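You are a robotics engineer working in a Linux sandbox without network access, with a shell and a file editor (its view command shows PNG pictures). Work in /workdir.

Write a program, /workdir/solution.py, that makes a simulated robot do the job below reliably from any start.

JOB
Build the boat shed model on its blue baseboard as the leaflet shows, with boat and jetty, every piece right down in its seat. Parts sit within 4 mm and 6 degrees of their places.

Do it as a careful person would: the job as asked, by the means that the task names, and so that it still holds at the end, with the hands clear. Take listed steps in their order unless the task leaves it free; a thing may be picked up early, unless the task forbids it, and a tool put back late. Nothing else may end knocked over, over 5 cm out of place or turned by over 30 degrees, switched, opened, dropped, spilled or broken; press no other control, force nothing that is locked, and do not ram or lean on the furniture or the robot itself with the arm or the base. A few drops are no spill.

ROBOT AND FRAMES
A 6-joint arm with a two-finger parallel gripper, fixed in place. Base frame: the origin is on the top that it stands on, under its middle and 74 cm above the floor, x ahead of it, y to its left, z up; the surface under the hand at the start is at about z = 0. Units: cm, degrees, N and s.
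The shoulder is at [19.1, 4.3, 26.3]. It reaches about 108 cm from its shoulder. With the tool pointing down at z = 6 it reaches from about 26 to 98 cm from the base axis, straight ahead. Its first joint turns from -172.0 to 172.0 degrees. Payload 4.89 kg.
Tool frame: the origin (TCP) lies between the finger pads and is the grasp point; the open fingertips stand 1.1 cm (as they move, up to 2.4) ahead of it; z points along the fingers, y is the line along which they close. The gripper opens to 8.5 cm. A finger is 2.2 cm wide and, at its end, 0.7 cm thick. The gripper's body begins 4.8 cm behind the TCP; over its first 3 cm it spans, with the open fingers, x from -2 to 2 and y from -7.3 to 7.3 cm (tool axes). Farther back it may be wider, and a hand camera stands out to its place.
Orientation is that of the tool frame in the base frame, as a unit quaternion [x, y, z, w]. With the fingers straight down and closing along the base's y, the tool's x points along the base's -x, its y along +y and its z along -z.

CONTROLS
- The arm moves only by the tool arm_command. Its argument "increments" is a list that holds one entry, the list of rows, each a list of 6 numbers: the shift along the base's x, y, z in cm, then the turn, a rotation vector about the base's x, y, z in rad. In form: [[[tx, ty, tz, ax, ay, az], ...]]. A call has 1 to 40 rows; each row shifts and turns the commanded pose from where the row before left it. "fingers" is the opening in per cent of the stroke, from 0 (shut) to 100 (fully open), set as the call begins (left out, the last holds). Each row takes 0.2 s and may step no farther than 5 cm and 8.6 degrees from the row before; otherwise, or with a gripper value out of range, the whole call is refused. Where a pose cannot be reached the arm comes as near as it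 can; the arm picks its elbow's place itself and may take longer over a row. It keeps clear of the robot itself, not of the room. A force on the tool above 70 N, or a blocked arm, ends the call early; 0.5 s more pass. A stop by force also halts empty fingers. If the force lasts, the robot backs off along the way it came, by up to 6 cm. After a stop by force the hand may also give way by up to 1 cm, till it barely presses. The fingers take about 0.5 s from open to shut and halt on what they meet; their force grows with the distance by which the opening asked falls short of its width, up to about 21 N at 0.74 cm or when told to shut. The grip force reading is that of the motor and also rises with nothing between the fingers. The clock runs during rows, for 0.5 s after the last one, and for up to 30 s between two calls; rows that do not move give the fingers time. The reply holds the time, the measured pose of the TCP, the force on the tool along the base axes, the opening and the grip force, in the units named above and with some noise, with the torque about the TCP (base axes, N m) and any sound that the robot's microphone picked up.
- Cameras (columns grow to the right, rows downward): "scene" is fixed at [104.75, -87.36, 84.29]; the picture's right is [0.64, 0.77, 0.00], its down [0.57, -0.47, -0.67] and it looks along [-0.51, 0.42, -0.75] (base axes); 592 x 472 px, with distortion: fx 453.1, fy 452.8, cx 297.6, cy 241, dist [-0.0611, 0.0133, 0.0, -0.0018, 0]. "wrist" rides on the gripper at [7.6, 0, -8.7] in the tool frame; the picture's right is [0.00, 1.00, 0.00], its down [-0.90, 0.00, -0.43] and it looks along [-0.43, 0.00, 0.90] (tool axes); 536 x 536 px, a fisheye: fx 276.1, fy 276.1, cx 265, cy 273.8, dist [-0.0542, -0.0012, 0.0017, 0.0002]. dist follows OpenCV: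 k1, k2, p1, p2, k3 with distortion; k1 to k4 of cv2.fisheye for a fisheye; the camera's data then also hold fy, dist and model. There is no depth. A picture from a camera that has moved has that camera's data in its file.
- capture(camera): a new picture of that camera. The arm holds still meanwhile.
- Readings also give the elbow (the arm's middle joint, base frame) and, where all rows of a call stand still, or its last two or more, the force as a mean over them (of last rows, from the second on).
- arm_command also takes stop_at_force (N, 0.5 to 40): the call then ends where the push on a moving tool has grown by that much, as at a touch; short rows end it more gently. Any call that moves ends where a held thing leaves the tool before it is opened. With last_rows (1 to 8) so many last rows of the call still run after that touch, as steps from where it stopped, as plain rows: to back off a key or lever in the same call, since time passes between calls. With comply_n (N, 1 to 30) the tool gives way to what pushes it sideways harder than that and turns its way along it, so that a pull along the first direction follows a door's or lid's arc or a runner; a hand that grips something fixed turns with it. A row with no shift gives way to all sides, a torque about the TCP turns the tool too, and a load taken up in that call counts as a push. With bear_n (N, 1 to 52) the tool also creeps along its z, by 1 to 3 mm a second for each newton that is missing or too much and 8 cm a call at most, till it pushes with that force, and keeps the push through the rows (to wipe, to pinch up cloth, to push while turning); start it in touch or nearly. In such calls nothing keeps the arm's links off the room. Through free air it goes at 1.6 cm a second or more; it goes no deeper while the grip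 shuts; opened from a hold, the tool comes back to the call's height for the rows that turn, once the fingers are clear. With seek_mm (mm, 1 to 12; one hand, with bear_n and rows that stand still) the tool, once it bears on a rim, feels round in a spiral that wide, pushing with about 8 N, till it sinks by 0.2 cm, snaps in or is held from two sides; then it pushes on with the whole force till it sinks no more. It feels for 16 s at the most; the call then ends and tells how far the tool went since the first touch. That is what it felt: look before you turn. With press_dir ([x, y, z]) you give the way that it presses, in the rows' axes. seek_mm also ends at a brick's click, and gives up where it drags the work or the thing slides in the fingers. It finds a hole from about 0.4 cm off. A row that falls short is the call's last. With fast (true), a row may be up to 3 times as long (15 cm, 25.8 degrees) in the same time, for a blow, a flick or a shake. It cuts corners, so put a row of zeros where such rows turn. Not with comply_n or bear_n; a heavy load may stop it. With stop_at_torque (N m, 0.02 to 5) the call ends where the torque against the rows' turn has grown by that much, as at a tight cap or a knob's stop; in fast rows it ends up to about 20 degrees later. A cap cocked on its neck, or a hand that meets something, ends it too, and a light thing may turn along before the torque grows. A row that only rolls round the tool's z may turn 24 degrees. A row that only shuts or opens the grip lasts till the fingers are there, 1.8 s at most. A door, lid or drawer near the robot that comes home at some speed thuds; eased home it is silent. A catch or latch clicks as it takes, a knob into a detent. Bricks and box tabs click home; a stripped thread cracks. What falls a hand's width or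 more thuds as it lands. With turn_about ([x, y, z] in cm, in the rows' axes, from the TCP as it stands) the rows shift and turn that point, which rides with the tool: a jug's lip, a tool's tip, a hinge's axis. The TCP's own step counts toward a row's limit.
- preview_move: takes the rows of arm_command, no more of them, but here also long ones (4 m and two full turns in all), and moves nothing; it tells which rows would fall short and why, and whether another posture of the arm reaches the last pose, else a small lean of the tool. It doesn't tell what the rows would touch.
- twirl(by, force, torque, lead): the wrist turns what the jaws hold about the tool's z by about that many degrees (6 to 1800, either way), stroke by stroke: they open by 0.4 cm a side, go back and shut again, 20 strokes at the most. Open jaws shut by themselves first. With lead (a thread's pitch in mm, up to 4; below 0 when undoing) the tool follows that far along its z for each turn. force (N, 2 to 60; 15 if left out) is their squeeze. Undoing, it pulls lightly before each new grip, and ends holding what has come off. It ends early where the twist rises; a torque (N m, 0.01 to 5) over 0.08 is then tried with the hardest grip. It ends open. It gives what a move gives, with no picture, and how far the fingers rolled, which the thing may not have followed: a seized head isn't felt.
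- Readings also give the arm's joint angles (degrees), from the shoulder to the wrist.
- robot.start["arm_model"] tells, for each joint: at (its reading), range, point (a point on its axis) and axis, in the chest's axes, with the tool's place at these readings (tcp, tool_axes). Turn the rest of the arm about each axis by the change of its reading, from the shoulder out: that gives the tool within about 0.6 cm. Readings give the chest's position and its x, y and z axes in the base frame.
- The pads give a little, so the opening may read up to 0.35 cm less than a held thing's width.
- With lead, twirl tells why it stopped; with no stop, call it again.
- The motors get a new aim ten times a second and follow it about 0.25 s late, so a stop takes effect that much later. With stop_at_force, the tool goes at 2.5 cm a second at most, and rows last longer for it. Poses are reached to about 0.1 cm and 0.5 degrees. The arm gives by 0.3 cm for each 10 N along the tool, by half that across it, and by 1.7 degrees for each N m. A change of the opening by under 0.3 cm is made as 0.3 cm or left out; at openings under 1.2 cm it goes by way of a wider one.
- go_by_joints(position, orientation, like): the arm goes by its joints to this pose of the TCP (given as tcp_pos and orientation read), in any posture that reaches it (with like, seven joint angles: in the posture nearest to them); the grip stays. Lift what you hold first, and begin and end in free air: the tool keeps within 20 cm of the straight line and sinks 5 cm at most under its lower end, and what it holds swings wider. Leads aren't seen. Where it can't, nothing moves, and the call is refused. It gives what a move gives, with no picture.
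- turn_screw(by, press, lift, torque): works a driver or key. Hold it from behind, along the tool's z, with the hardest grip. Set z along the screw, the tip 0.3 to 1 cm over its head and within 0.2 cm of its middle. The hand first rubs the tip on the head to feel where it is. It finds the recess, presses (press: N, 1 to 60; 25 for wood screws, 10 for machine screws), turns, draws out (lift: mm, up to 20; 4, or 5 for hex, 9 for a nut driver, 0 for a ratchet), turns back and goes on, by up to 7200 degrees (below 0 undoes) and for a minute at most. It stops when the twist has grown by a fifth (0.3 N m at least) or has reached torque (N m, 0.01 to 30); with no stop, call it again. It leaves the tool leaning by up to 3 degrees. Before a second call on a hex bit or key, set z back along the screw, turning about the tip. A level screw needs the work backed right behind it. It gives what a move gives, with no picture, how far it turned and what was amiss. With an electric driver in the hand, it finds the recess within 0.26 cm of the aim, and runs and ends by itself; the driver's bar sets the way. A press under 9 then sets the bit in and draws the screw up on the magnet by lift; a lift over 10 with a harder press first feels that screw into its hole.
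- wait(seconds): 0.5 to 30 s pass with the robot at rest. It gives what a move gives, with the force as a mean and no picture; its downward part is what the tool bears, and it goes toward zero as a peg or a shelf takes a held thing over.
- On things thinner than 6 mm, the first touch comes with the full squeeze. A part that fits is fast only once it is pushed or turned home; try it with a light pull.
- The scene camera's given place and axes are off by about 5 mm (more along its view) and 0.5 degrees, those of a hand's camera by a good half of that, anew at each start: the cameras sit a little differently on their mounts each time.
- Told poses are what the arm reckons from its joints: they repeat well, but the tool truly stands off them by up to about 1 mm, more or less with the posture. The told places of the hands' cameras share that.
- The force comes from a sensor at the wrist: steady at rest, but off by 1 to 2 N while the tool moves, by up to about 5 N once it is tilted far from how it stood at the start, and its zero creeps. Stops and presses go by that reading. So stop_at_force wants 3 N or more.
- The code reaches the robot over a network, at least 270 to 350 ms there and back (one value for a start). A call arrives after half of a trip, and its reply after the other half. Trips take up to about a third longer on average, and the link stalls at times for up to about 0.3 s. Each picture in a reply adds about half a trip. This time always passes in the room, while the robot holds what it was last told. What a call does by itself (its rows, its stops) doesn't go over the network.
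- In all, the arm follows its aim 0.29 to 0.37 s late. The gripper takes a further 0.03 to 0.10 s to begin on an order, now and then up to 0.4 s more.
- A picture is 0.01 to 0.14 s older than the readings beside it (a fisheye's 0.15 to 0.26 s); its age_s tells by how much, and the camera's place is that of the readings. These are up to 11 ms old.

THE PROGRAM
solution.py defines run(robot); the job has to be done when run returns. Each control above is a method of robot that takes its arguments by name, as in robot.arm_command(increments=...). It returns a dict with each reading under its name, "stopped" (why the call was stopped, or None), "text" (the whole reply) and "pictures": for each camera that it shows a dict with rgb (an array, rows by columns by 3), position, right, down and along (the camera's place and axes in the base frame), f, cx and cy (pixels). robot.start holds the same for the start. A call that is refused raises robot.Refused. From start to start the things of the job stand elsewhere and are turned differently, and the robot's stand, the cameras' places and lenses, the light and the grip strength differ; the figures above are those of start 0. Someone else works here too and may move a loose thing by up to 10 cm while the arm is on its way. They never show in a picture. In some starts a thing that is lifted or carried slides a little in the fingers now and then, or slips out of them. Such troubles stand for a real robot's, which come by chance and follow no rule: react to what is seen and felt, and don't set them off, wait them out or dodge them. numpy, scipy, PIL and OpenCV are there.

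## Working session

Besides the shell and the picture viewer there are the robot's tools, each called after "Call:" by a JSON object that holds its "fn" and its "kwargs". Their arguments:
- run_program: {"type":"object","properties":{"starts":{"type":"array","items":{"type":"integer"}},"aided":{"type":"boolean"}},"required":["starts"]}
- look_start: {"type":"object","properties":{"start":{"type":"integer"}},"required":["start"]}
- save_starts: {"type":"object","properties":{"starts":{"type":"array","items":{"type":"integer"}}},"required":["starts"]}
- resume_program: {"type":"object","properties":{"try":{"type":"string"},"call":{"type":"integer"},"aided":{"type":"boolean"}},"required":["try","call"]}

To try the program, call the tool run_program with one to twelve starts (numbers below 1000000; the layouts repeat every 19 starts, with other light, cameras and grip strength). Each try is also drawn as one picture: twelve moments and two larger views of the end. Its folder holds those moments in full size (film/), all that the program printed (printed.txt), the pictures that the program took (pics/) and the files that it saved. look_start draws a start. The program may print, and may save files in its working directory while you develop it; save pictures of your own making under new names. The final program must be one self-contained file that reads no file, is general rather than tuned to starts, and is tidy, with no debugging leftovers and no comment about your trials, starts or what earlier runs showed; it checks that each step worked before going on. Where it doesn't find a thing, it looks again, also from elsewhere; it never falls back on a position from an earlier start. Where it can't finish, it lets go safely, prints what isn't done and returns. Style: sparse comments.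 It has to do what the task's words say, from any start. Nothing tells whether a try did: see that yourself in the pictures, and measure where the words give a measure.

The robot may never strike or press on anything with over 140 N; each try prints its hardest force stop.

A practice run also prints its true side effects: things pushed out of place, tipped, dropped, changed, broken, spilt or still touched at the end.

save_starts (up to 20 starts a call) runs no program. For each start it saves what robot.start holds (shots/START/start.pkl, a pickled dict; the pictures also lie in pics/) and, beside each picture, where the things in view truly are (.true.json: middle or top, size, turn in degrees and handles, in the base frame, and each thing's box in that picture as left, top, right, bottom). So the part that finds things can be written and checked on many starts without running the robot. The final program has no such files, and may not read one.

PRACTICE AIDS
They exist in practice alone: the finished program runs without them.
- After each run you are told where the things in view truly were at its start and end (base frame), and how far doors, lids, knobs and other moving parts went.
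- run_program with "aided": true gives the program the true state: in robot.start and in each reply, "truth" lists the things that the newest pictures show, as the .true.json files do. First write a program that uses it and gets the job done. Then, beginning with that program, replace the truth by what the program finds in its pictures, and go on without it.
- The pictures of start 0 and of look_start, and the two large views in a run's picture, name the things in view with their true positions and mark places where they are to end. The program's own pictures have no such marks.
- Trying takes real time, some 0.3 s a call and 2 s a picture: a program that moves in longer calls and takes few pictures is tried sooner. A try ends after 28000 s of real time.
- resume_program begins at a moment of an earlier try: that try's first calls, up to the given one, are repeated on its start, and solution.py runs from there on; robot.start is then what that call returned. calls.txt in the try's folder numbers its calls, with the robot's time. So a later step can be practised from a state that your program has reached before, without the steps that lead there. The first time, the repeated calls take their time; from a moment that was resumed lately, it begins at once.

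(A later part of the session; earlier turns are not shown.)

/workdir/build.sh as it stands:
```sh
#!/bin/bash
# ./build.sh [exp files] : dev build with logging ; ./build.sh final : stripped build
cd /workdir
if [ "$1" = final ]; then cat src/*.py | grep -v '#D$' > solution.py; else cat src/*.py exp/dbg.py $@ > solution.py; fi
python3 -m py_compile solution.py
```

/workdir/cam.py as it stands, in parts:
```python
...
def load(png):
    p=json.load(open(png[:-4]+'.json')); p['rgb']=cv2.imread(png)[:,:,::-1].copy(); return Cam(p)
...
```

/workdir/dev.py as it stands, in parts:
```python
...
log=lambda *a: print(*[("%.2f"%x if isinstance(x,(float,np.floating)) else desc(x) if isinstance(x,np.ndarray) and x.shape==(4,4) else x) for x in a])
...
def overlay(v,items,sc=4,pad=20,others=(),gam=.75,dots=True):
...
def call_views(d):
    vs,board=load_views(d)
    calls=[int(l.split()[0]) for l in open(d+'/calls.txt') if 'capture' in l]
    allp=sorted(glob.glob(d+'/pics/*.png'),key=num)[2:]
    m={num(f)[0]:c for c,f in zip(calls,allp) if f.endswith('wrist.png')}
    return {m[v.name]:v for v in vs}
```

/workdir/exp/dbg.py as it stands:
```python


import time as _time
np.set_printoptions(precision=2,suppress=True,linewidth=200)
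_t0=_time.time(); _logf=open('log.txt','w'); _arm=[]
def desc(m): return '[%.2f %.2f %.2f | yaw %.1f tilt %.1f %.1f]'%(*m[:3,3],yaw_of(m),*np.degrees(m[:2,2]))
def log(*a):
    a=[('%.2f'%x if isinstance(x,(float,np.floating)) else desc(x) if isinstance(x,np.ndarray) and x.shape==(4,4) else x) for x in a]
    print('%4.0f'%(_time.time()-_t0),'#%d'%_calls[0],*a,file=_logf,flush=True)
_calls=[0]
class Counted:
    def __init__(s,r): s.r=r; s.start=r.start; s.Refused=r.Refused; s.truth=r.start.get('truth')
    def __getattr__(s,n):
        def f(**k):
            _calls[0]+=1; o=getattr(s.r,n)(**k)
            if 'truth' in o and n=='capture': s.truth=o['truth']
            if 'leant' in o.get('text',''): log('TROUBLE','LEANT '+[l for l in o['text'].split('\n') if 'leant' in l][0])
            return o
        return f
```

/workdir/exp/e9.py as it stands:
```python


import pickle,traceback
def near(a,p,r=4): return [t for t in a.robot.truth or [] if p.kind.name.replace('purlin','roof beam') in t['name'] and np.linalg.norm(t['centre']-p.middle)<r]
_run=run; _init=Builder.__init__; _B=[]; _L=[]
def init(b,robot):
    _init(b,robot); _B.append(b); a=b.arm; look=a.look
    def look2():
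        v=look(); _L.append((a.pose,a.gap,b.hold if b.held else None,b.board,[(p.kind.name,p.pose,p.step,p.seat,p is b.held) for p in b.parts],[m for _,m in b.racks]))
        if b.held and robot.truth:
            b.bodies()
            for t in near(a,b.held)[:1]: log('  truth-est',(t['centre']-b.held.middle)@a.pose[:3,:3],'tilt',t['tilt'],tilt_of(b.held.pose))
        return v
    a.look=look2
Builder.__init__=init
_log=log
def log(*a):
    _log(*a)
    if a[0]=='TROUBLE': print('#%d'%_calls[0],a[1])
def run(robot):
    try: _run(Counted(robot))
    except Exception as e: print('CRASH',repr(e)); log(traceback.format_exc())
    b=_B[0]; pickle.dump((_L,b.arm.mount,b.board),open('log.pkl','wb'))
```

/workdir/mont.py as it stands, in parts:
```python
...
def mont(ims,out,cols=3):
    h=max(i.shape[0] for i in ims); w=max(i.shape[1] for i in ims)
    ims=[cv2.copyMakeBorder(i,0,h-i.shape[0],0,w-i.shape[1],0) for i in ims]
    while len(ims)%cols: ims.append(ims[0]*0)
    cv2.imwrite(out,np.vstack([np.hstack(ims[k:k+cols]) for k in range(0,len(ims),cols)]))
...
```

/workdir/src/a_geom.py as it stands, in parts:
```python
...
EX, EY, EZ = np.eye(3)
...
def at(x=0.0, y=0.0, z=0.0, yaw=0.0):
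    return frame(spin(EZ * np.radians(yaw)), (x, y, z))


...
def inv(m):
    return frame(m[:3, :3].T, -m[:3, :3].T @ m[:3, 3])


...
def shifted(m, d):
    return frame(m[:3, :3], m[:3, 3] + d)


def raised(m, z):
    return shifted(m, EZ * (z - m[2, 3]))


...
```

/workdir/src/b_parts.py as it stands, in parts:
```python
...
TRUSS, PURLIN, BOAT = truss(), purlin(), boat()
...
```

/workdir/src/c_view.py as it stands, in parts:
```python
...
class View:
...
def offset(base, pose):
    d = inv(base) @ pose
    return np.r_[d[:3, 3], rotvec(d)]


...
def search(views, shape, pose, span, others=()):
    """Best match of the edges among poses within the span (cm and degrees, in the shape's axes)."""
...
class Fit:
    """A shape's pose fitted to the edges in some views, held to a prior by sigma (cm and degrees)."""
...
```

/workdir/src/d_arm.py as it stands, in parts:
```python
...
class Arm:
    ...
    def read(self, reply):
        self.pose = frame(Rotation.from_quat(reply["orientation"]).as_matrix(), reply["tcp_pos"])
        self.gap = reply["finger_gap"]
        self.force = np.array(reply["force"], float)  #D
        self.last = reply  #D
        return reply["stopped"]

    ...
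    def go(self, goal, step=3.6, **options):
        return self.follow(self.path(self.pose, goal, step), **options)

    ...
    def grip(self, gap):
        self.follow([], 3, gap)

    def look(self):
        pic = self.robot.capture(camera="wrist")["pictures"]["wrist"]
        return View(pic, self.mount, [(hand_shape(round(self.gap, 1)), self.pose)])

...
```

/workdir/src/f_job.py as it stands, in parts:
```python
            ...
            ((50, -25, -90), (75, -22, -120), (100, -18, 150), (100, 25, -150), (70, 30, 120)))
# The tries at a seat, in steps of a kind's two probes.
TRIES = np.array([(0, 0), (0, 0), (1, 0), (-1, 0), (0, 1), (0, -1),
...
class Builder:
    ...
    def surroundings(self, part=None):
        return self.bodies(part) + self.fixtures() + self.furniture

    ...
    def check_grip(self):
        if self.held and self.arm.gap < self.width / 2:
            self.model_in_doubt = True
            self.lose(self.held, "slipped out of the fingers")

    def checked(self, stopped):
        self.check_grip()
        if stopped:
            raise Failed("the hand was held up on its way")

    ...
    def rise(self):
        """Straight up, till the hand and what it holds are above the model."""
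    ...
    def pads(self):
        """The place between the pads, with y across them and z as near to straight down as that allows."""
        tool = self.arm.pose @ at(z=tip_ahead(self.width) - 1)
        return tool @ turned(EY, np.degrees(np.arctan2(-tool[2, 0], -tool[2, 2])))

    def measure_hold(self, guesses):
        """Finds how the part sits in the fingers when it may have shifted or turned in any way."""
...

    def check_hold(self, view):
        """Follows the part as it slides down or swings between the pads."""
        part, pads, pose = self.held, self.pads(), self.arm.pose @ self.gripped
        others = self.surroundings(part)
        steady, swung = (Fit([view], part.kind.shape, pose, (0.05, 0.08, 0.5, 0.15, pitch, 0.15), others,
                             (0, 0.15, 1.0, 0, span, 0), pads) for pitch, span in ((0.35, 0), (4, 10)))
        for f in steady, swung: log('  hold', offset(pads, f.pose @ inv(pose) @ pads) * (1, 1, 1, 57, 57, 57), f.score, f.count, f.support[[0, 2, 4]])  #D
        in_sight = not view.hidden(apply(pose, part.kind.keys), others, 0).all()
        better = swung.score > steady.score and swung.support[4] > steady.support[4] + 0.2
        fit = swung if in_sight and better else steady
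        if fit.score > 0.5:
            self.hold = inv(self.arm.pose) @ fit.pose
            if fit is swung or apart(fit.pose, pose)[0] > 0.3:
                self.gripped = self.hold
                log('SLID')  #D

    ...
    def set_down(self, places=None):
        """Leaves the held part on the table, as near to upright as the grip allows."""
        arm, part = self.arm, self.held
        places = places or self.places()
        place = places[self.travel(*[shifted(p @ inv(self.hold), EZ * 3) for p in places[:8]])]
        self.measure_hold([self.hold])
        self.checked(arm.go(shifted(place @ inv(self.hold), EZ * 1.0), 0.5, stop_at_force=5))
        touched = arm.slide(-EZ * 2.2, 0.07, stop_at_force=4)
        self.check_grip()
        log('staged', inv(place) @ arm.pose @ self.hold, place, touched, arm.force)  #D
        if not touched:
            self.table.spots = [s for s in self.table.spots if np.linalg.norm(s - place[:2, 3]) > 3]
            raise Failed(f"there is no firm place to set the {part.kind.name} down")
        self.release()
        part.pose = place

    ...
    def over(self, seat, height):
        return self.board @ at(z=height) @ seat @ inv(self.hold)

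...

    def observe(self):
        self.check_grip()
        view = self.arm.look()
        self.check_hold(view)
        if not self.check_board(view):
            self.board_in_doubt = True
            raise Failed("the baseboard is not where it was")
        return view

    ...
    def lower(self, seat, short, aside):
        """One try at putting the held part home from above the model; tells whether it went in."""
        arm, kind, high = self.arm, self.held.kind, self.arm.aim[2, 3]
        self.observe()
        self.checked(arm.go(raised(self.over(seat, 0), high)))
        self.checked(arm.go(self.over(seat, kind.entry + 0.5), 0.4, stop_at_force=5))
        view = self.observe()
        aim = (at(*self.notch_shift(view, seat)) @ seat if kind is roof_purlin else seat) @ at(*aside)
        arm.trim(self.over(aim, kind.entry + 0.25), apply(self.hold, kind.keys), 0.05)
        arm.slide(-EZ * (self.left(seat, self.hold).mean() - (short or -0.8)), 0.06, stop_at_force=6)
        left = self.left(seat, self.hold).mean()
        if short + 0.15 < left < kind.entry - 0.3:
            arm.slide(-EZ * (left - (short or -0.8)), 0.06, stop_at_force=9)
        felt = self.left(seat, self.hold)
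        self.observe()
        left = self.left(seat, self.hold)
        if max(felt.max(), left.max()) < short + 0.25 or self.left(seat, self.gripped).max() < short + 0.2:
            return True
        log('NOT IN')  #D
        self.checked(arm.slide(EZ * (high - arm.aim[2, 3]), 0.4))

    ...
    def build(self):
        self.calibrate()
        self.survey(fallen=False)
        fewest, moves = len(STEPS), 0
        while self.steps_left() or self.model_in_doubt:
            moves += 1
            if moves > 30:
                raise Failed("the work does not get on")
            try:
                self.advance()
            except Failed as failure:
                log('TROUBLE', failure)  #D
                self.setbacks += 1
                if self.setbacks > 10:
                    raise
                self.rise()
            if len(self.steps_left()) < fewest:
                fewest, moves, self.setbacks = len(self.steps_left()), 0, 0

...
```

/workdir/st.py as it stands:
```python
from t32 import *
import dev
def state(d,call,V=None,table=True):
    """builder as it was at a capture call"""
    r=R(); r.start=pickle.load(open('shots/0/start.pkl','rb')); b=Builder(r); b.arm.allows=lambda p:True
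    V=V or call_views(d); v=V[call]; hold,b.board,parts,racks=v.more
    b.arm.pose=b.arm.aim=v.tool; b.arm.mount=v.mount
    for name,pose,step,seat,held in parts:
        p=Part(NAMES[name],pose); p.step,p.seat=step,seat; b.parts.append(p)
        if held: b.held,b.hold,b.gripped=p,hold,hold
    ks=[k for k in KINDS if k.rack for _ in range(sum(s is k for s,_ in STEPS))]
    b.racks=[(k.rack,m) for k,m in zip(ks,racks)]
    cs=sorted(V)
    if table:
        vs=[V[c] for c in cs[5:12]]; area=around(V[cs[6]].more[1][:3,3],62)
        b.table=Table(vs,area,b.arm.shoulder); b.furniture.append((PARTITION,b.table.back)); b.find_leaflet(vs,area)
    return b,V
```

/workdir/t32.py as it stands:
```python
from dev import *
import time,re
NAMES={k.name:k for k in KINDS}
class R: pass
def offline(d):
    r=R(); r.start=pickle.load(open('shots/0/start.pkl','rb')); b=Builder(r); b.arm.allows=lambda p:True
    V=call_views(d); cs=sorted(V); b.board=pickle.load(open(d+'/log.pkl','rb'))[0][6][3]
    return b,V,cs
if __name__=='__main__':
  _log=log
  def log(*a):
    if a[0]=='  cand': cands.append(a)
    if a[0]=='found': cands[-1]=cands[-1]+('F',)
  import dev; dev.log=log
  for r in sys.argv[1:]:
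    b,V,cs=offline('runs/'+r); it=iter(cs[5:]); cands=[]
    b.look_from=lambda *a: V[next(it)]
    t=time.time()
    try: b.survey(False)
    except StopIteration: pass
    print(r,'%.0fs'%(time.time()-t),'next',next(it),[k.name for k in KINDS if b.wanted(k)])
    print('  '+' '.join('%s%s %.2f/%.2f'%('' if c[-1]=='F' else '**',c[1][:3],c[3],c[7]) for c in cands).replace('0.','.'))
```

```bash
cd /workdir && cat > exp/e12.py <<'EOF'


_vi=View.__init__
def vi(s,pic,*a,**k):
    pic=dict(pic); pic['rgb']=np.clip(cv2.GaussianBlur(np.float32(pic['rgb']),(0,0),0.65)*1.06,0,255).round()
    _vi(s,pic,*a,**k)
View.__init__=vi
EOF
./build.sh exp/e9.py exp/e12.py
```

```text
(no output)
```

Call:
{"fn": "run_program", "kwargs": {"starts": [105,99,113,97,94,103], "aided": true}}

```text
start 105: the program ran to its end; ended at 1226 s after 577 calls; force stops 0; side effects: none; picture: runs/032_start105/film.png
truly, at the start (base frame, cm): boat shed baseboard middle [35.2, -48.4, 1.9], turned 133.0 degrees; model post middle [52.6, -75.0, 6.2], turned 135.0 degrees; model post middle [49.2, -71.7, 6.2], turned 135.0 degrees; model post middle [45.9, -68.4, 6.2], turned 135.0 degrees; model post middle [56.0, -71.6, 6.2], turned 135.0 degrees; model post middle [52.6, -68.3, 6.2], turned 135.0 degrees; model post middle [49.3, -65.0, 6.2], turned 135.0 degrees; model window wall middle [65.8, -55.1, 4.7], turned 135.0 degrees; model window wall middle [62.2, -58.7, 4.7], turned 135.0 degrees; model door wall middle [58.7, -62.2, 4.7], turned 135.0 degrees; model rowing boat middle [61.2, -84.2, 1.2], turned -170.0 degrees; model jetty middle [71.7, -69.7, 1.9], turned 136.0 degrees; model wall beam middle [54.7, -37.6, 0.6], turned 128.0 degrees; model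 wall beam middle [48.9, -41.5, 0.6], turned 128.0 degrees; model roof truss middle [19.5, -35.0, 3.8], turned 135.0 degrees; model roof truss middle [15.6, -31.1, 3.8], turned 135.0 degrees
truly, at the end (base frame, cm): boat shed baseboard middle [35.2, -48.4, 1.9], turned 133.0 degrees; model post middle [30.8, -38.7, 6.8], turned 133.0 degrees; model post middle [44.6, -53.3, 6.8], turned 43.0 degrees; model post middle [29.0, -54.3, 6.8], turned 133.0 degrees; model post middle [37.7, -46.0, 6.8], turned -137.0 degrees; model post middle [22.1, -47.0, 6.8], turned 133.0 degrees; model post middle [35.8, -61.5, 6.8], turned 133.0 degrees; model window wall middle [25.5, -50.6, 6.0], turned 133.0 degrees; model window wall middle [32.4, -57.9, 6.0], turned 133.0 degrees; model door wall middle [40.2, -57.4, 6.0], turned 43.0 degrees; model rowing boat middle [31.0, -47.7, 4.2], turned 134.0 degrees; model jetty middle [36.3, -38.9, 2.9], turned 133.0 degrees; model wall beam middle [37.7, -46.1, 11.1], turned 133.0 degrees; model wall beam middle [29.0, -54.3, 11.1], turned 133.0 degrees; model roof truss middle [40.2, -57.4, 15.0], turned 133.0 degrees; model roof truss middle [33.3, -50.2, 15.0], turned 133.0 degrees
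The boat shed is built.

start 99: the program ran to its end; ended at 1284 s after 617 calls; force stops 0; side effects: none; picture: runs/032_start99/film.png
truly, at the start (base frame, cm): boat shed baseboard middle [35.3, -51.2, 1.9], turned 131.0 degrees; model post middle [52.6, -75.0, 6.2], turned 135.0 degrees; model post middle [49.2, -71.7, 6.2], turned 135.0 degrees; model post middle [45.9, -68.4, 6.2], turned 135.0 degrees; model post middle [56.0, -71.6, 6.2], turned 135.0 degrees; model post middle [52.6, -68.3, 6.2], turned 135.0 degrees; model post middle [49.3, -65.0, 6.2], turned 135.0 degrees; model window wall middle [65.8, -55.1, 4.7], turned 135.0 degrees; model window wall middle [62.2, -58.7, 4.7], turned 135.0 degrees; model door wall middle [58.7, -62.2, 4.7], turned 135.0 degrees; model rowing boat middle [63.3, -79.8, 1.2], turned 19.0 degrees; model jetty middle [80.6, -68.7, 1.9], turned -42.0 degrees; model wall beam middle [51.1, -34.1, 0.6], turned 133.0 degrees; model wall beam middle [47.2, -37.0, 0.6], turned 137.0 degrees; model roof truss middle [19.5, -35.0, 3.8], turned 135.0 degrees; model roof truss middle [15.6, -31.1, 3.8], turned 135.0 degrees
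truly, at the end (base frame, cm): boat shed baseboard middle [35.3, -51.2, 1.9], turned 131.0 degrees; model post middle [31.3, -41.4, 6.8], turned 131.0 degrees; model post middle [44.5, -56.5, 6.8], turned 41.0 degrees; model post middle [28.9, -56.8, 6.8], turned 131.0 degrees; model post middle [37.9, -48.9, 6.8], turned -139.0 degrees; model post middle [22.3, -49.3, 6.8], turned 131.0 degrees; model post middle [35.5, -64.4, 6.8], turned 131.0 degrees; model window wall middle [25.6, -53.1, 6.0], turned 131.0 degrees; model window wall middle [32.2, -60.6, 6.0], turned 131.0 degrees; model door wall middle [40.0, -60.4, 6.0], turned 41.0 degrees; model rowing boat middle [31.1, -50.3, 4.2], turned 131.0 degrees; model jetty middle [36.7, -41.7, 2.9], turned -49.0 degrees; model wall beam middle [37.9, -49.0, 11.1], turned 131.0 degrees; model wall beam middle [28.9, -56.8, 11.1], turned 131.0 degrees; model roof truss middle [40.0, -60.5, 15.0], turned 131.0 degrees; model roof truss middle [33.4, -52.9, 15.0], turned 131.0 degrees
The boat shed is built.

start 113: the program ran to its end; ended at 1304 s after 611 calls; force stops 0; side effects: none; picture: runs/032_start113/film.png
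truly, at the start (base frame, cm): boat shed baseboard middle [35.1, -50.8, 1.9], turned 127.0 degrees; model post middle [52.5, -75.0, 6.2], turned 135.0 degrees; model post middle [49.2, -71.7, 6.2], turned 135.0 degrees; model post middle [45.9, -68.4, 6.2], turned 135.0 degrees; model post middle [55.9, -71.6, 6.2], turned 135.0 degrees; model post middle [52.6, -68.3, 6.2], turned 135.0 degrees; model post middle [49.3, -65.0, 6.2], turned 135.0 degrees; model window wall middle [65.8, -55.2, 4.7], turned 135.0 degrees; model window wall middle [62.2, -58.7, 4.7], turned 135.0 degrees; model door wall middle [58.7, -62.2, 4.7], turned 135.0 degrees; model rowing boat middle [45.5, -88.0, 1.2], turned -174.0 degrees; model jetty middle [68.5, -74.6, 1.9], turned 177.0 degrees; model wall beam middle [54.7, -40.5, 0.6], turned 135.0 degrees; model wall beam middle [45.3, -38.1, 0.6], turned 127.0 degrees; model roof truss middle [19.4, -35.0, 3.8], turned 135.0 degrees; model roof truss middle [15.6, -31.1, 3.8], turned 135.0 degrees
truly, at the end (base frame, cm): boat shed baseboard middle [35.1, -50.8, 1.9], turned 127.0 degrees; model post middle [31.8, -40.7, 6.8], turned 127.0 degrees; model post middle [43.9, -56.6, 6.8], turned 37.0 degrees; model post middle [37.9, -48.6, 6.8], turned 127.0 degrees; model post middle [22.2, -48.0, 6.8], turned -143.0 degrees; model window wall middle [25.3, -51.9, 6.0], turned 127.0 degrees; model window wall middle [31.3, -59.9, 6.0], turned 127.0 degrees; model door wall middle [39.1, -60.2, 6.0], turned 37.0 degrees; model rowing boat middle [31.0, -49.6, 4.2], turned 127.0 degrees; model jetty middle [37.2, -41.3, 2.9], turned -53.0 degrees; model wall beam middle [37.8, -48.7, 11.1], turned 127.0 degrees; model wall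 beam middle [28.2, -55.9, 11.1], turned 127.0 degrees; model roof truss middle [39.1, -60.3, 15.0], turned 127.0 degrees; model roof truss middle [33.1, -52.3, 15.0], turned 127.0 degrees; model roof truss middle [27.0, -44.4, 15.0], turned 127.0 degrees; model roof beam middle [33.1, -52.3, 18.0], turned -52.0 degrees
The boat shed is built.

start 97: the program ran to its end; ended at 1249 s after 591 calls; force stops 0; side effects: none; picture: runs/032_start97/film.png
truly, at the start (base frame, cm): boat shed baseboard middle [32.6, -49.3, 1.9], turned 140.0 degrees; model post middle [52.5, -75.0, 6.2], turned 135.0 degrees; model post middle [49.2, -71.7, 6.2], turned 135.0 degrees; model post middle [45.9, -68.4, 6.2], turned 135.0 degrees; model post middle [55.9, -71.6, 6.2], turned 135.0 degrees; model post middle [52.6, -68.3, 6.2], turned 135.0 degrees; model post middle [49.3, -65.0, 6.2], turned 135.0 degrees; model window wall middle [65.8, -55.2, 4.7], turned 135.0 degrees; model window wall middle [62.2, -58.7, 4.7], turned 135.0 degrees; model door wall middle [58.7, -62.2, 4.7], turned 135.0 degrees; model rowing boat middle [59.1, -82.4, 1.2], turned -71.0 degrees; model jetty middle [71.3, -72.9, 1.9], turned -143.0 degrees; model wall beam middle [52.3, -35.8, 0.6], turned 132.0 degrees; model wall beam middle [43.6, -37.9, 0.6], turned 131.0 degrees; model roof truss middle [19.4, -35.0, 3.8], turned 135.0 degrees; model roof truss middle [15.6, -31.1, 3.8], turned 135.0 degrees
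truly, at the end (base frame, cm): boat shed baseboard middle [32.6, -49.3, 1.9], turned 140.0 degrees; model post middle [27.2, -40.2, 6.8], turned 140.0 degrees; model post middle [42.5, -53.0, 6.8], turned 50.0 degrees; model post middle [27.1, -55.8, 6.8], turned 140.0 degrees; model post middle [34.8, -46.6, 6.8], turned -130.0 degrees; model post middle [19.4, -49.3, 6.8], turned -40.0 degrees; model post middle [34.7, -62.2, 6.8], turned 140.0 degrees; model window wall middle [23.3, -52.6, 6.0], turned 140.0 degrees; model window wall middle [30.9, -59.0, 6.0], turned 140.0 degrees; model door wall middle [38.6, -57.6, 6.0], turned 50.0 degrees; model rowing boat middle [28.4, -49.0, 4.2], turned 140.0 degrees; model jetty middle [32.6, -39.6, 2.9], turned -40.0 degrees; model wall beam middle [34.8, -46.6, 11.1], turned 140.0 degrees; model wall beam middle [27.1, -55.8, 11.1], turned 140.0 degrees; model roof truss middle [38.6, -57.7, 15.0], turned 140.0 degrees; model roof truss middle [30.9, -51.2, 15.0], turned 140.0 degrees
#301 the post slipped out of the fingers
The boat shed is built.

start 94: the program ran to its end; ended at 1328 s after 643 calls; force stops 0; side effects: none; picture: runs/032_start94/film.png
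truly, at the start (base frame, cm): boat shed baseboard middle [35.1, -50.8, 1.9], turned 127.0 degrees; model post middle [52.5, -75.0, 6.2], turned 135.0 degrees; model post middle [49.2, -71.7, 6.2], turned 135.0 degrees; model post middle [45.9, -68.4, 6.2], turned 135.0 degrees; model post middle [55.9, -71.6, 6.2], turned 135.0 degrees; model post middle [52.6, -68.3, 6.2], turned 135.0 degrees; model post middle [49.3, -65.0, 6.2], turned 135.0 degrees; model window wall middle [65.8, -55.2, 4.7], turned 135.0 degrees; model window wall middle [62.2, -58.7, 4.7], turned 135.0 degrees; model door wall middle [58.7, -62.2, 4.7], turned 135.0 degrees; model rowing boat middle [45.5, -88.0, 1.2], turned -174.0 degrees; model jetty middle [68.5, -74.6, 1.9], turned 177.0 degrees; model wall beam middle [54.7, -40.5, 0.6], turned 135.0 degrees; model wall beam middle [45.3, -38.1, 0.6], turned 127.0 degrees; model roof truss middle [19.4, -35.0, 3.8], turned 135.0 degrees; model roof truss middle [15.6, -31.1, 3.8], turned 135.0 degrees
truly, at the end (base frame, cm): boat shed baseboard middle [35.1, -50.8, 1.9], turned 127.0 degrees; model post middle [31.8, -40.7, 6.8], turned 127.0 degrees; model post middle [43.9, -56.6, 6.8], turned 37.0 degrees; model post middle [28.3, -55.9, 6.8], turned 127.0 degrees; model post middle [37.8, -48.6, 6.8], turned -142.0 degrees; model post middle [22.2, -48.0, 6.8], turned -53.0 degrees; model post middle [34.4, -63.9, 6.8], turned 127.0 degrees; model window wall middle [25.3, -51.9, 6.0], turned 128.0 degrees; model window wall middle [31.3, -59.9, 6.0], turned 127.0 degrees; model door wall middle [39.2, -60.2, 6.0], turned 37.0 degrees; model rowing boat middle [31.0, -49.6, 4.2], turned 127.0 degrees; model jetty middle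 [37.1, -41.3, 2.9], turned -53.0 degrees; model wall beam middle [37.8, -48.6, 11.1], turned 127.0 degrees; model wall beam middle [28.3, -55.9, 11.1], turned 128.0 degrees; model roof truss middle [39.2, -60.2, 15.0], turned 128.0 degrees; model roof truss middle [33.1, -52.3, 15.0], turned 127.0 degrees
#152 the door wall slipped out of the fingers
#353 the post slipped out of the fingers
#458 the beam slipped out of the fingers
#572 the hand was held up on its way
#578 the hand was held up on its way
#584 the hand was held up on its way
#590 the hand was held up on its way
#596 the hand was held up on its way
#602 the hand was held up on its way
#608 the hand was held up on its way
#614 the hand was held up on its way
#620 the hand was held up on its way
#626 the hand was held up on its way
#632 the hand was held up on its way
Stopped: the hand was held up on its way.
Not in place: truss (1), purlin (3)

start 103: the program ran to its end; ended at 1234 s after 582 calls; force stops 0; side effects: none; picture: runs/032_start103/film.png
truly, at the start (base frame, cm): boat shed baseboard middle [34.6, -49.6, 1.9], turned 130.0 degrees; model post middle [52.6, -75.0, 6.2], turned 135.0 degrees; model post middle [49.2, -71.7, 6.2], turned 135.0 degrees; model post middle [45.9, -68.4, 6.2], turned 135.0 degrees; model post middle [56.0, -71.6, 6.2], turned 135.0 degrees; model post middle [52.6, -68.3, 6.2], turned 135.0 degrees; model post middle [49.3, -65.0, 6.2], turned 135.0 degrees; model window wall middle [65.8, -55.1, 4.7], turned 135.0 degrees; model window wall middle [62.2, -58.7, 4.7], turned 135.0 degrees; model door wall middle [58.7, -62.2, 4.7], turned 135.0 degrees; model rowing boat middle [35.1, -83.6, 1.2], turned -113.0 degrees; model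 jetty middle [72.6, -67.7, 1.9], turned -180.0 degrees; model wall beam middle [49.0, -30.1, 0.6], turned 133.0 degrees; model wall beam middle [46.0, -36.9, 0.6], turned 140.0 degrees; model roof truss middle [19.5, -35.0, 3.8], turned 135.0 degrees; model roof truss middle [15.6, -31.1, 3.8], turned 135.0 degrees
truly, at the end (base frame, cm): boat shed baseboard middle [34.6, -49.6, 1.9], turned 130.0 degrees; model post middle [30.8, -39.7, 6.8], turned 130.0 degrees; model post middle [43.8, -54.9, 6.8], turned 40.0 degrees; model post middle [28.1, -55.1, 6.8], turned 130.0 degrees; model post middle [37.3, -47.3, 6.8], turned -140.0 degrees; model post middle [21.7, -47.5, 6.8], turned 130.0 degrees; model post middle [34.6, -62.7, 6.8], turned 130.0 degrees; model window wall middle [24.9, -51.3, 6.0], turned 130.0 degrees; model window wall middle [31.4, -58.9, 6.0], turned 130.0 degrees; model door wall middle [39.2, -58.8, 6.0], turned 40.0 degrees; model rowing boat middle [30.5, -48.6, 4.2], turned 130.0 degrees; model jetty middle [36.2, -40.1, 2.9], turned 130.0 degrees; model wall beam middle [37.3, -47.3, 11.1], turned 130.0 degrees; model wall beam middle [28.1, -55.1, 11.1], turned 131.0 degrees; model roof truss middle [39.2, -58.8, 15.0], turned 130.0 degrees; model roof truss middle [32.7, -51.2, 15.0], turned 131.0 degrees
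The boat shed is built.
```

```bash
cd /workdir; cat lg.sh; ./lg.sh runs/032_start94 556 592 230; sed -n 560,580p runs/032_start94/calls.txt | cut -c1-260
```

```text
#!/bin/bash
# compact log: lg.sh run from to
grep -a '^ *[0-9]* #' $1/log.txt | grep -av 'cand\|found\|stopped stopped in row [0-9]*: the force on the tool changed' | awk -v a=${2:-0} -v b=${3:-99999} '{n=substr($2,2)+0; if(n>=a&&n<=b){$1="";print}}' | sed 's/; the commanded.*//; s/time_s.*//' | cut -c1-${4:-130}
 #556 board [0.01 -0.02 -0.04 | yaw -0.1 tilt -0.0 -0.0] 0.88 258 [0.86 0.87 0.86]
 #556 sits truss [0.01 -0.04 0.07 | yaw -0.4 tilt 0.1 -0.1] 0.95 226 0.10
 #557 plan truss ((0, 0, 4.2), 0, 0, 0.0, 0.0) 2.70 True
 #560 refit truss [0.06 -0.04 -0.04 | yaw 0.1 tilt -0.0 -0.1] 0.94 225 [0.8 1. 0.69 1. 0.84 1. ]
 #563 refit truss [-0.04 -0.03 0.05 | yaw 0.0 tilt -0.0 0.0] 0.96 226 [0.91 0.99 0.87 1. 0.98 0.98]
 #566 gripped 1.39 [-0.3 -0.3 0. ] [0.02 -0.02 -0.01 | yaw -0.2 tilt -0.1 0.3]
 #567 insert 15 0.00
 #570 hold [-0.01 -0.12 1.13 0.01 0.14 -0.07] 0.44 177 [0.42 0.26 0.38]
 #570 hold [ 0.06 -0.12 1.18 0.04 -0.75 -0.1 ] 0.44 180 [0.46 0.41 0.39]
 #570 board [-0.01 0.01 -0.02 | yaw -0.1 tilt 0.1 -0.0] 0.81 251 [0.79 0.82 0.91]
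 #572 TROUBLE the hand was held up on its way
 #573 insert 15 0.00
 #576 hold [-0. -0.1 1.12 -0. -0.02 -0.19] 0.46 169 [0.46 0.23 0.37]
 #576 hold [ 0. -0.1 1.12 -0.01 -0.04 -0.19] 0.45 172 [0.46 0.23 0.37]
 #576 board [0.00 0.01 0.01 | yaw 0.1 tilt -0.1 0.0] 0.82 251 [0.8 0.82 0.91]
 #578 TROUBLE the hand was held up on its way
 #579 insert 15 0.00
 #582 hold [-0.01 -0.12 1.11 0. 0.12 -0.06] 0.44 174 [0.42 0.2 0.37]
 #582 hold [ 0.05 -0.12 1.16 0.05 -0.61 -0.13] 0.46 178 [0.48 0.34 0.38]
 #582 board [0.00 0.01 -0.01 | yaw -0.1 tilt 0.1 0.0] 0.85 250 [0.85 0.85 0.96]
 #584 TROUBLE the hand was held up on its way
 #585 insert 15 0.00
 #588 hold [ 0.03 -0.1 1.18 0.03 -0.48 -0.14] 0.43 178 [0.49 0.32 0.38]
 #588 hold [ 0.05 -0.1 1.18 0.03 -0.75 -0.14] 0.44 181 [0.52 0.36 0.39]
 #588 board [-0.00 -0.01 0.00 | yaw 0.1 tilt -0.0 -0.0] 0.81 251 [0.77 0.84 0.85]
 #590 TROUBLE the hand was held up on its way
 #591 insert 15 0.00
560 1168.3 s capture
561 1168.8 s preview_move
562 1171.6 s arm_command
563 1171.9 s capture
564 1173.9 s arm_command
565 1177.6 s arm_command
566 1179.3 s arm_command
567 1181.8 s arm_command
568 1182.2 s preview_move
569 1186.9 s arm_command
570 1187.2 s capture
571 1188.9 s arm_command
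572 1193.0 s arm_command
573 1195.5 s arm_command
574 1195.8 s preview_move
575 1197.7 s arm_command
576 1198.0 s capture
577 1199.8 s arm_command
578 1203.7 s arm_command
579 1206.3 s arm_command
580 1206.6 s preview_move
```

View /workdir/runs/032_start94/film.png

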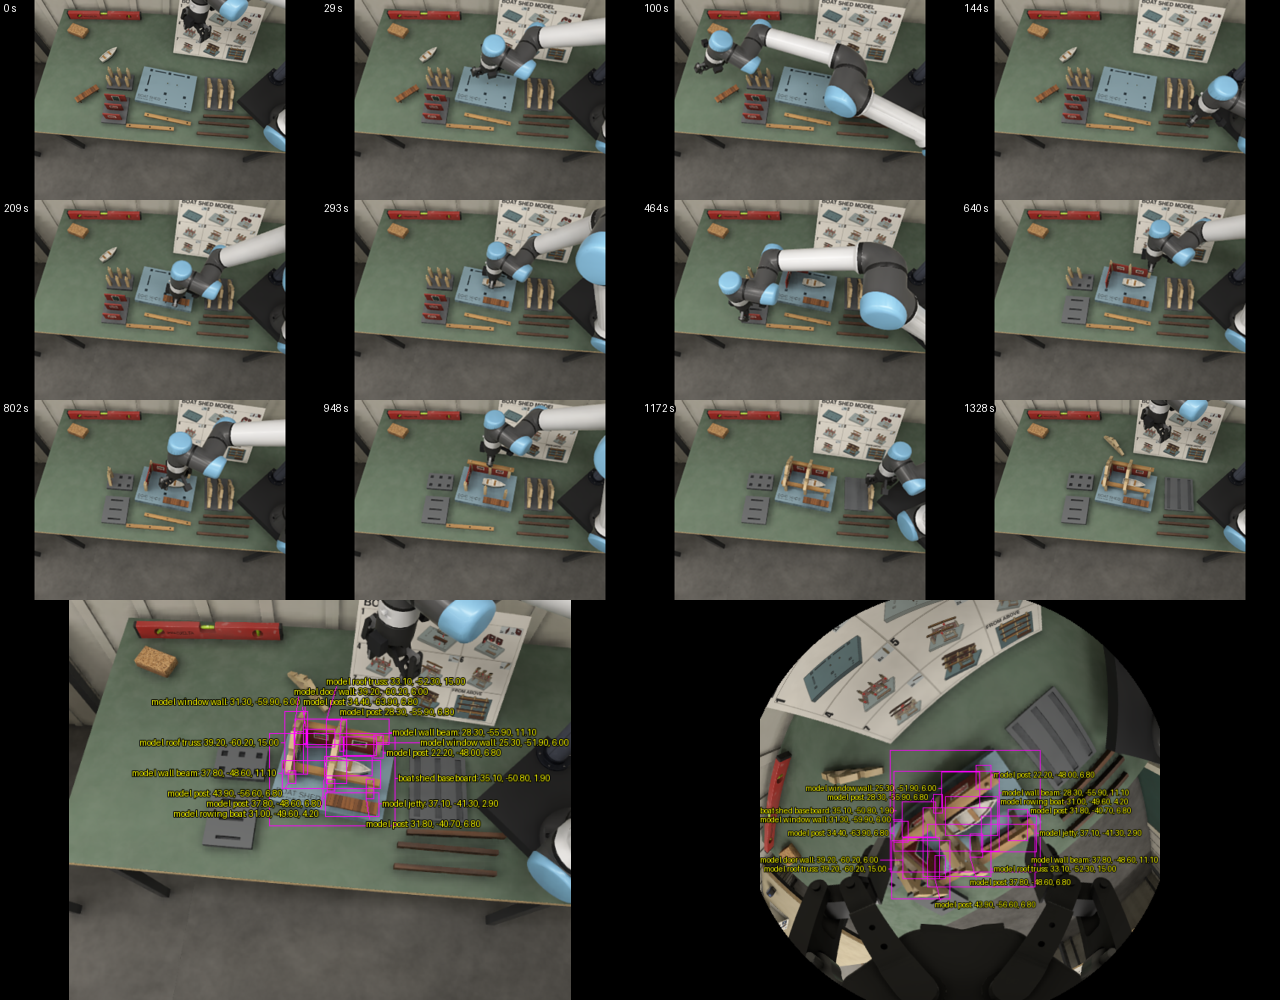

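```bash
cd /workdir && ./lg.sh runs/032_start94 628 700 170; cat > t78.py <<'EOF'
from st import *
d='runs/032_start94'
V=call_views(d); ims=[]
for c in (548,570):
    c=min(V,key=lambda k:abs(k-c))
    b,_=state(d,c,V,False); v=V[c]; b.width=1.39
    if not b.held: print(c,'none'); continue
    pose=b.arm.pose@b.hold; pads=b.pads()
    for z in (0,1,2):
        f=Fit([v],TRUSS,shifted(pose,-EZ*z),(0.05,.08,.5,.15,4,.15),b.surroundings(b.held),(0,.15,1,0,10,0),shifted(pads,-EZ*z))
        print(c,z,offset(pads,f.pose@inv(pose)@pads)*(1,1,1,57,57,57),f.score,f.count,f.evidence)
    ims.append(overlay(v,[(TRUSS,f.pose if c==570 else pose)],600,40))
mont(ims,'tmp/o.png',2)
EOF
python3 t78.py; grep -ah "  hold" runs/0[23][0-9]_*/log.txt | sed 's/.*hold \[//; s/\]//' | awk '$7>0.7 && $3>0.25 {printf "%.1f\n",$3}' | sort -n | uniq -c | tr '\n' ' '
```

```text
 #630 hold [-0.01 -0.08 1.11 -0.05 0.04 -0.18] 0.43 164 [0.44 0.22 0.36]
 #630 hold [ 0.02 -0.08 1.13 -0.05 -0.37 -0.19] 0.42 170 [0.46 0.24 0.37]
 #630 board [-0.01 0.02 -0.02 | yaw -0.0 tilt 0.1 -0.0] 0.93 233 [0.9 1. 0.99]
 #632 TROUBLE the hand was held up on its way
 #633 places [(np.float64(1.2), 0), (np.float64(1.3), 0), (np.float64(1.9), 0), (np.float64(1.1), 0), (np.float64(0.9), 0), (np.float64(1.4), 0), (np.float64(2.9), 0), (n
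 #636 measured [-0.61 0.07 0.47 -2.61 9.95 -3.14] 0.48 116
547 0 [ 0.021 -0.041 -0.041  0.091  0.14  -0.1  ] 0.9761077035647262 140 22.85763520054358
547 1 [ 0.021 -0.042 -0.042  0.091  0.133 -0.098] 0.9761077223473805 140 22.857605134089532
547 2 [ 0.011 -0.104  1.473  0.058  1.669 -0.066] 0.46799836710172554 152 -4.790876588670575
570 0 [ 0.058 -0.114  1.183  0.05  -0.717 -0.127] 0.46882939101202614 180 -5.41857000399717
570 1 [ 0.053 -0.156  2.08   0.186 -0.027  0.008] 0.7957315358516877 190 16.622287712414686
570 2 [ 0.052 -0.156  2.081  0.186 -0.027  0.007] 0.7958252397024501 190 16.628604035958304
     58 0.3      19 0.4      17 0.5       6 0.6       3 0.7       2 0.8       1 0.9       3 1.3       2 1.6 
```

View /workdir/tmp/o.png

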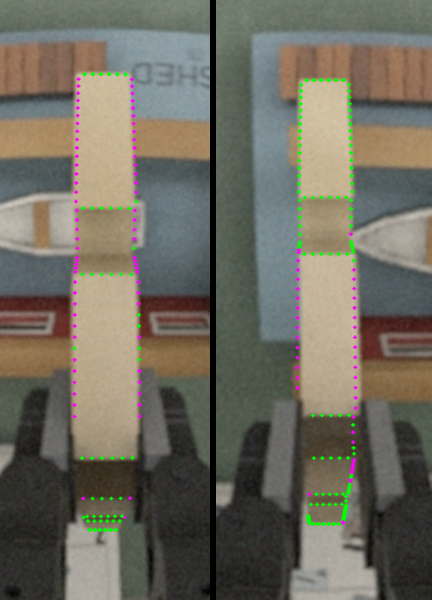

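```bash
cd /workdir && cat > t79.py <<'EOF'
from st import *
import re,dev
dev.log=lambda *a:None
rng=np.random.default_rng(0)
res=collections.defaultdict(list)
for d in sys.argv[1:]:
    d='runs/'+d; V=call_views(d); cs=sorted(V)
    ins=[int(re.search(r'#(\d+)',l)[1]) for l in open(d+'/log.txt') if ' insert ' in l]
    for c0 in ins:
        c=next(k for k in cs if k>c0)
        b,_=state(d,c,V,False); v=V[c]
        if not b.held: continue
        kind=b.held.kind; b.width=kind.grips[0].width
        pose=b.arm.pose@b.hold; pads=b.pads(); oth=b.surroundings(b.held)
        F=lambda p:Fit([v],kind.shape,p,(0.05,.08,.5,.15,.35,.15),oth,(0,.15,1,0,0,0),pads)
        ref=F(pose)
        for s in (0,rng.uniform(1,2),rng.uniform(2,3.5)):
            p=shifted(ref.pose,-pads[:3,2]*s)
            fs=[F(shifted(p,pads[:3,2]*far)) for far in (0,1.5,3)]
            res[kind.name].append((s,ref.score,[(f.score,f.evidence,f.support[2],(f.pose-ref.pose)[:3,3]@pads[:3,2]) for f in fs]))
pickle.dump(dict(res),open('tmp/slide_%s.pkl'%sys.argv[1],'wb'))
EOF
(OMP_NUM_THREADS=1 python3 t79.py 031_start106 031_start113 029_start99 032_start105 & OMP_NUM_THREADS=1 python3 t79.py 031_start107 031_start110 029_start97 029_start95; wait); cat > t80.py <<'EOF'
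import pickle,glob,numpy as np,collections
R=collections.defaultdict(list)
for f in glob.glob('tmp/slide_*.pkl'):
    for k,v in pickle.load(open(f,'rb')).items(): R[k]+=v
for k,v in R.items():
    for name,key in (('score',0),('evid',1),('supp',2)):
        bad0=bad=0; m=[]
        for s,ref,fs in v:
            fs=np.array(fs); i=fs[:,key].argmax(); ok=np.abs(fs[:,3])<.25
            if not ok[i]:
                if s==0: bad0+=1
                else: bad+=1
            if ok.any() and (~ok).any(): m.append(fs[ok,key].max()-fs[~ok,key].max())
        print(k,len(v),name,'bad0',bad0,'bad',bad,'margin',np.percentile(m,[0,5,50]).round(2))
EOF
python3 t80.py
```

```text
jetty 24 score bad0 0 bad 0 margin [0.25 0.3  0.52]
jetty 24 evid bad0 0 bad 0 margin [ 4.09  5.25 11.56]
jetty 24 supp bad0 0 bad 0 margin [0.03 0.04 0.26]
boat 24 score bad0 0 bad 0 margin [0.43 0.45 0.6 ]
boat 24 evid bad0 0 bad 0 margin [26.84 27.74 37.2 ]
boat 24 supp bad0 0 bad 0 margin [0.29 0.36 0.6 ]
door wall 30 score bad0 2 bad 4 margin [0.16 0.16 0.29]
door wall 30 evid bad0 2 bad 4 margin [3.76 4.13 7.03]
door wall 30 supp bad0 2 bad 4 margin [0.13 0.17 0.73]
window wall 48 score bad0 0 bad 0 margin [0.09 0.14 0.26]
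window wall 48 evid bad0 0 bad 0 margin [2.99 3.74 6.48]
window wall 48 supp bad0 0 bad 0 margin [0.08 0.17 0.51]
post 144 score bad0 0 bad 0 margin [0.12 0.2  0.39]
post 144 evid bad0 0 bad 0 margin [ 2.99  5.24 10.16]
post 144 supp bad0 0 bad 0 margin [0.19 0.33 0.5 ]
beam 48 score bad0 0 bad 0 margin [0.48 0.49 0.59]
beam 48 evid bad0 0 bad 0 margin [15.82 16.38 20.17]
beam 48 supp bad0 0 bad 0 margin [0.36 0.41 0.66]
truss 72 score bad0 0 bad 0 margin [0.22 0.26 0.6 ]
truss 72 evid bad0 0 bad 0 margin [12.35 14.13 32.  ]
truss 72 supp bad0 0 bad 0 margin [0.38 0.44 0.66]
purlin 72 score bad0 0 bad 0 margin [0.25 0.27 0.43]
purlin 72 evid bad0 0 bad 0 margin [2.35 3.18 5.04]
purlin 72 supp bad0 0 bad 1 margin [-0.    0.07  0.62]
```

```bash
cd /workdir && python3 - <<'EOF'
import pickle,glob,numpy as np
np.set_printoptions(precision=2,suppress=True)
for f in glob.glob('tmp/slide_*.pkl'):
    for i,(s,ref,fs) in enumerate(pickle.load(open(f,'rb'))['door wall']):
        fs=np.array(fs)
        if abs(fs[fs[:,0].argmax(),3])>.25: print(f,i,round(s,2),round(ref,2),fs.ravel())
EOF
grep -a "insert 2 " runs/031_start1{06,13,07,10}/log.txt runs/029_start9{9,7,5}/log.txt runs/032_start105/log.txt
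```

```text
tmp/slide_031_start107.pkl 6 0 0.69 [ 0.85  6.86  1.    0.79  0.84  6.71  1.    0.8   0.45 -1.67  0.67  3.59]
tmp/slide_031_start107.pkl 7 1.76 0.69 [ 0.61  1.46  0.03 -0.37  0.85  6.86  1.    0.79  0.84  6.71  1.    0.8 ]
tmp/slide_031_start107.pkl 8 2.75 0.69 [ 0.59  0.89  0.03 -0.61  0.71  3.64  0.15  0.37  0.85  6.86  1.    0.79]
tmp/slide_031_start107.pkl 12 0 0.71 [ 0.89  7.57  1.    0.86  0.89  7.57  1.    0.87  0.52 -0.44  0.96  4.81]
tmp/slide_031_start107.pkl 13 1.34 0.71 [ 0.69  3.44  0.1  -0.39  0.89  7.57  1.    0.87  0.89  7.57  1.    0.87]
tmp/slide_031_start107.pkl 14 2.65 0.71 [ 0.65  2.44  0.09 -0.5   0.77  4.79  0.14  0.53  0.89  7.57  1.    0.87]
runs/031_start106/log.txt: 294 #120 insert 2 0.00
runs/031_start113/log.txt: 268 #120 insert 2 0.00
runs/031_start107/log.txt: 281 #120 insert 2 0.00
runs/031_start110/log.txt: 317 #141 insert 2 0.00
runs/029_start99/log.txt: 412 #175 insert 2 0.00
runs/029_start97/log.txt: 282 #121 insert 2 0.00
runs/029_start97/log.txt: 295 #127 insert 2 0.00
runs/029_start95/log.txt: 234 #105 insert 2 0.00
runs/029_start95/log.txt: 330 #153 insert 2 0.00
runs/032_start105/log.txt: 244 #144 insert 2 0.00
```

```bash
cd /workdir && python3 - <<'EOF'
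def sub(f,a,b):
    s=open(f).read(); assert s.count(a)==1,(f,a,s.count(a)); open(f,'w').write(s.replace(a,b))
f='src/f_job.py'
sub(f,'''    def check_hold(self, view):
        """Follows the part as it slides down or swings between the pads."""
        part, pads, pose = self.held, self.pads(), self.arm.pose @ self.gripped
        others = self.surroundings(part)
        steady, swung = (Fit([view], part.kind.shape, pose, (0.05, 0.08, 0.5, 0.15, pitch, 0.15), others,
                             (0, 0.15, 1.0, 0, span, 0), pads) for pitch, span in ((0.35, 0), (4, 10)))
''','''    def check_hold(self, view, slides):
        """Follows the part as it swings between the pads or slides down by about one of these lengths."""
        part, pads, pose = self.held, self.pads(), self.arm.pose @ self.gripped
        others = self.surroundings(part)

        def best(pitch, span):
            fits = [Fit([view], part.kind.shape, shifted(pose, pads[:3, 2] * far), (0.05, 0.08, 0.5, 0.15, pitch, 0.15),
                        others, (0, 0.15, 1.0, 0, span, 0), pads) for far in slides]
            return max(zip(fits, slides), key=lambda pair: pair[0].score - 0.02 * pair[1])[0]

        steady, swung = best(0.35, 0), best(4, 10)
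''')
sub(f,'''    def observe(self):
        self.check_grip()
        view = self.arm.look()
        self.check_hold(view)
''','''    def observe(self, slides=(0,)):
        self.check_grip()
        view = self.arm.look()
        self.check_hold(view, slides)
''')
sub(f,'''        self.observe()
        self.checked(arm.go(raised(self.over(seat, 0), high)))
''','''        self.observe(SLIDES)
        self.checked(arm.go(raised(self.over(seat, 0), high)))
''')
sub(f,'''        self.measure_hold([self.hold])
''','''        self.measure_hold([inv(arm.pose) @ at(z=-far) @ arm.pose @ self.hold for far in SLIDES])
''')
sub(f,'''# The tries at a seat,''','''SLIDES = (0, 1.4, 2.8)
# The tries at a seat,''')
EOF
grep -n "self.direct" src/f_job.py; ./lg.sh runs/029_start97 121 135 150
```

```text
48:        self.held, self.hold, self.gripped, self.width, self.direct = None, None, None, 0.0, False
448:        arm, (_, turn, grip, gap, self.direct) = self.arm, plan
449:        log('plan', part.kind.name, grip.desc, gap, self.direct)  #D
727:            return self.insert(step) if self.direct else self.set_down()
 #121 insert 2 0.00
 #124 truth-est [ 0.07 -0.13 2.11] tilt 1 0.19
 #124 hold [ 0.09 0. 1.25 0.09 0.43 -0.02] 0.69 111 [0.31 0.04 0.5 ]
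 #124 hold [ -0.01 0. 0.2 0. -10.69 0.02] 0.36 94 [0.22 0.01 0.68]
 #124 SLID
 #124 board [-0.01 0.09 -0.08 | yaw -0.0 tilt -0.1 -0.0] 1.00 449 [1. 1. 1.]
 #126 TROUBLE the hand was held up on its way
 #127 insert 2 0.00
 #130 truth-est [-0.04 -0.13 0.91] tilt 1 0.23
 #130 hold [-0. 0.02 0.82 0.05 -0.51 0.04] 0.82 100 [1. 1. 1.]
 #130 hold [-0. 0.02 0.83 0.05 -0.61 0.04] 0.82 99 [1. 1. 1.]
 #130 SLID
 #130 board [-0.01 -0.03 -0.00 | yaw -0.0 tilt -0.1 -0.0] 1.00 457 [1. 1. 1.]
 #133 truth-est [-0.09 -0.16 0.07] tilt 1 0.30
 #133 hold [-0.03 -0. -0.03 0.08 -0.12 -0.11] 0.91 98 [1. 1. 1.]
 #133 hold [ 0.06 -0.01 -0.37 0.11 2.57 -0.06] 0.75 137 [0.99 1. 0.99]
 #133 board [0.01 0.02 0.03 | yaw 0.0 tilt 0.1 -0.0] 1.00 431 [1. 1. 1.]
 #134 left [-0. 0.04 1.44 -0.01 0.04 1.46] [ 0.2 -0.2 0.2]
 #135 left [-0.04 0.03 0.08 -0.05 0.03 0.08] [ 0.8 -0.5 1.3]
 #135 left [-0.04 0.03 0.08 -0.05 0.03 0.08] [ 0.8 -0.5 1.3]
```

```bash
cd /workdir && python3 - <<'EOF'
def sub(f,a,b):
    s=open(f).read(); assert s.count(a)==1,(f,a,s.count(a)); open(f,'w').write(s.replace(a,b))
f='src/f_job.py'
sub(f,'''                if self.setbacks > 10:
                    raise
                self.rise()
''','''                if self.setbacks > 12:
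                    raise
                # Repeated setbacks call for a fresh look at the model and a fresh grip.
                self.model_in_doubt |= self.setbacks % 3 == 0
                self.rise()
''')
EOF
cat exp/p.py exp/e11.py mkres.py; grep -a -n "" runs/032_start94/calls.txt | sed -n 568,572p
```

```text
UPTO=19
def LOSE(b):
    b.model_in_doubt=True


def _run(robot):
    b=restore(robot); b.calibrate=lambda:None; sv=b.survey; b.survey=lambda fallen: sv(fallen) if fallen else None
    LOSE(b)
    steps=b.steps_left
    b.steps_left=lambda: [k for k in steps() if k<UPTO]
    try: b.build()
    except (Failed,NotFound) as e: print('STOP',e)
    b.steps_left=steps; b.withdraw(); print(b.steps_left())
from st import *
import base64,zlib
d,c=sys.argv[1],int(sys.argv[2]); b,V=state(d,c)
mount=pickle.load(open(d+'/log.pkl','rb'))[1]
S=dict(fu=[m for _,m in b.furniture],more=V[c].more,mount=mount,table=b.table.__dict__,gap=round(float(V[c].blockers[0][0].solids[2][:,1].max()*-2-.04),2))
S['table']['space']=S['table']['space'].astype(np.float32).round(1)
open('exp/state.py','w').write('''

import pickle,base64,zlib
def restore(robot):
    S=pickle.loads(zlib.decompress(base64.b64decode(%r)))
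    b=Builder(robot); b.arm.mount[:]=S['mount']; hold,b.board,parts,racks=S['more']; N={k.name:k for k in KINDS}
    for name,pose,step,seat,held in parts:
        p=Part(N[name],pose); p.step,p.seat=step,seat; b.parts.append(p)
        if held: b.held,b.hold,b.gripped,b.width,b.direct=p,hold,hold,b.arm.gap,True
    ks=[k for k in KINDS if k.rack for _ in range(sum(s is k for s,_ in STEPS))]
    b.racks=[(k.rack,m) for k,m in zip(ks,racks)]
    b.table=Table.__new__(Table); b.table.__dict__.update(S['table']); b.home=upright((34,-44,35),180)
    b.furniture=list(zip((STAND,PARTITION,LEAFLET),S['fu']))
    return b
'''%base64.b64encode(zlib.compress(pickle.dumps(S))).decode())
568:568 1182.2 s preview_move
569:569 1186.9 s arm_command
570:570 1187.2 s capture
571:571 1188.9 s arm_command
572:572 1193.0 s arm_command
```

```bash
cd /workdir && python3 mkres.py runs/032_start94 570 >/dev/null && printf 'UPTO=16\ndef LOSE(b):\n    pass\n' > exp/p.py && ./build.sh exp/state.py exp/e9.py exp/e11.py exp/p.py && echo ok
```

```text
ok
```

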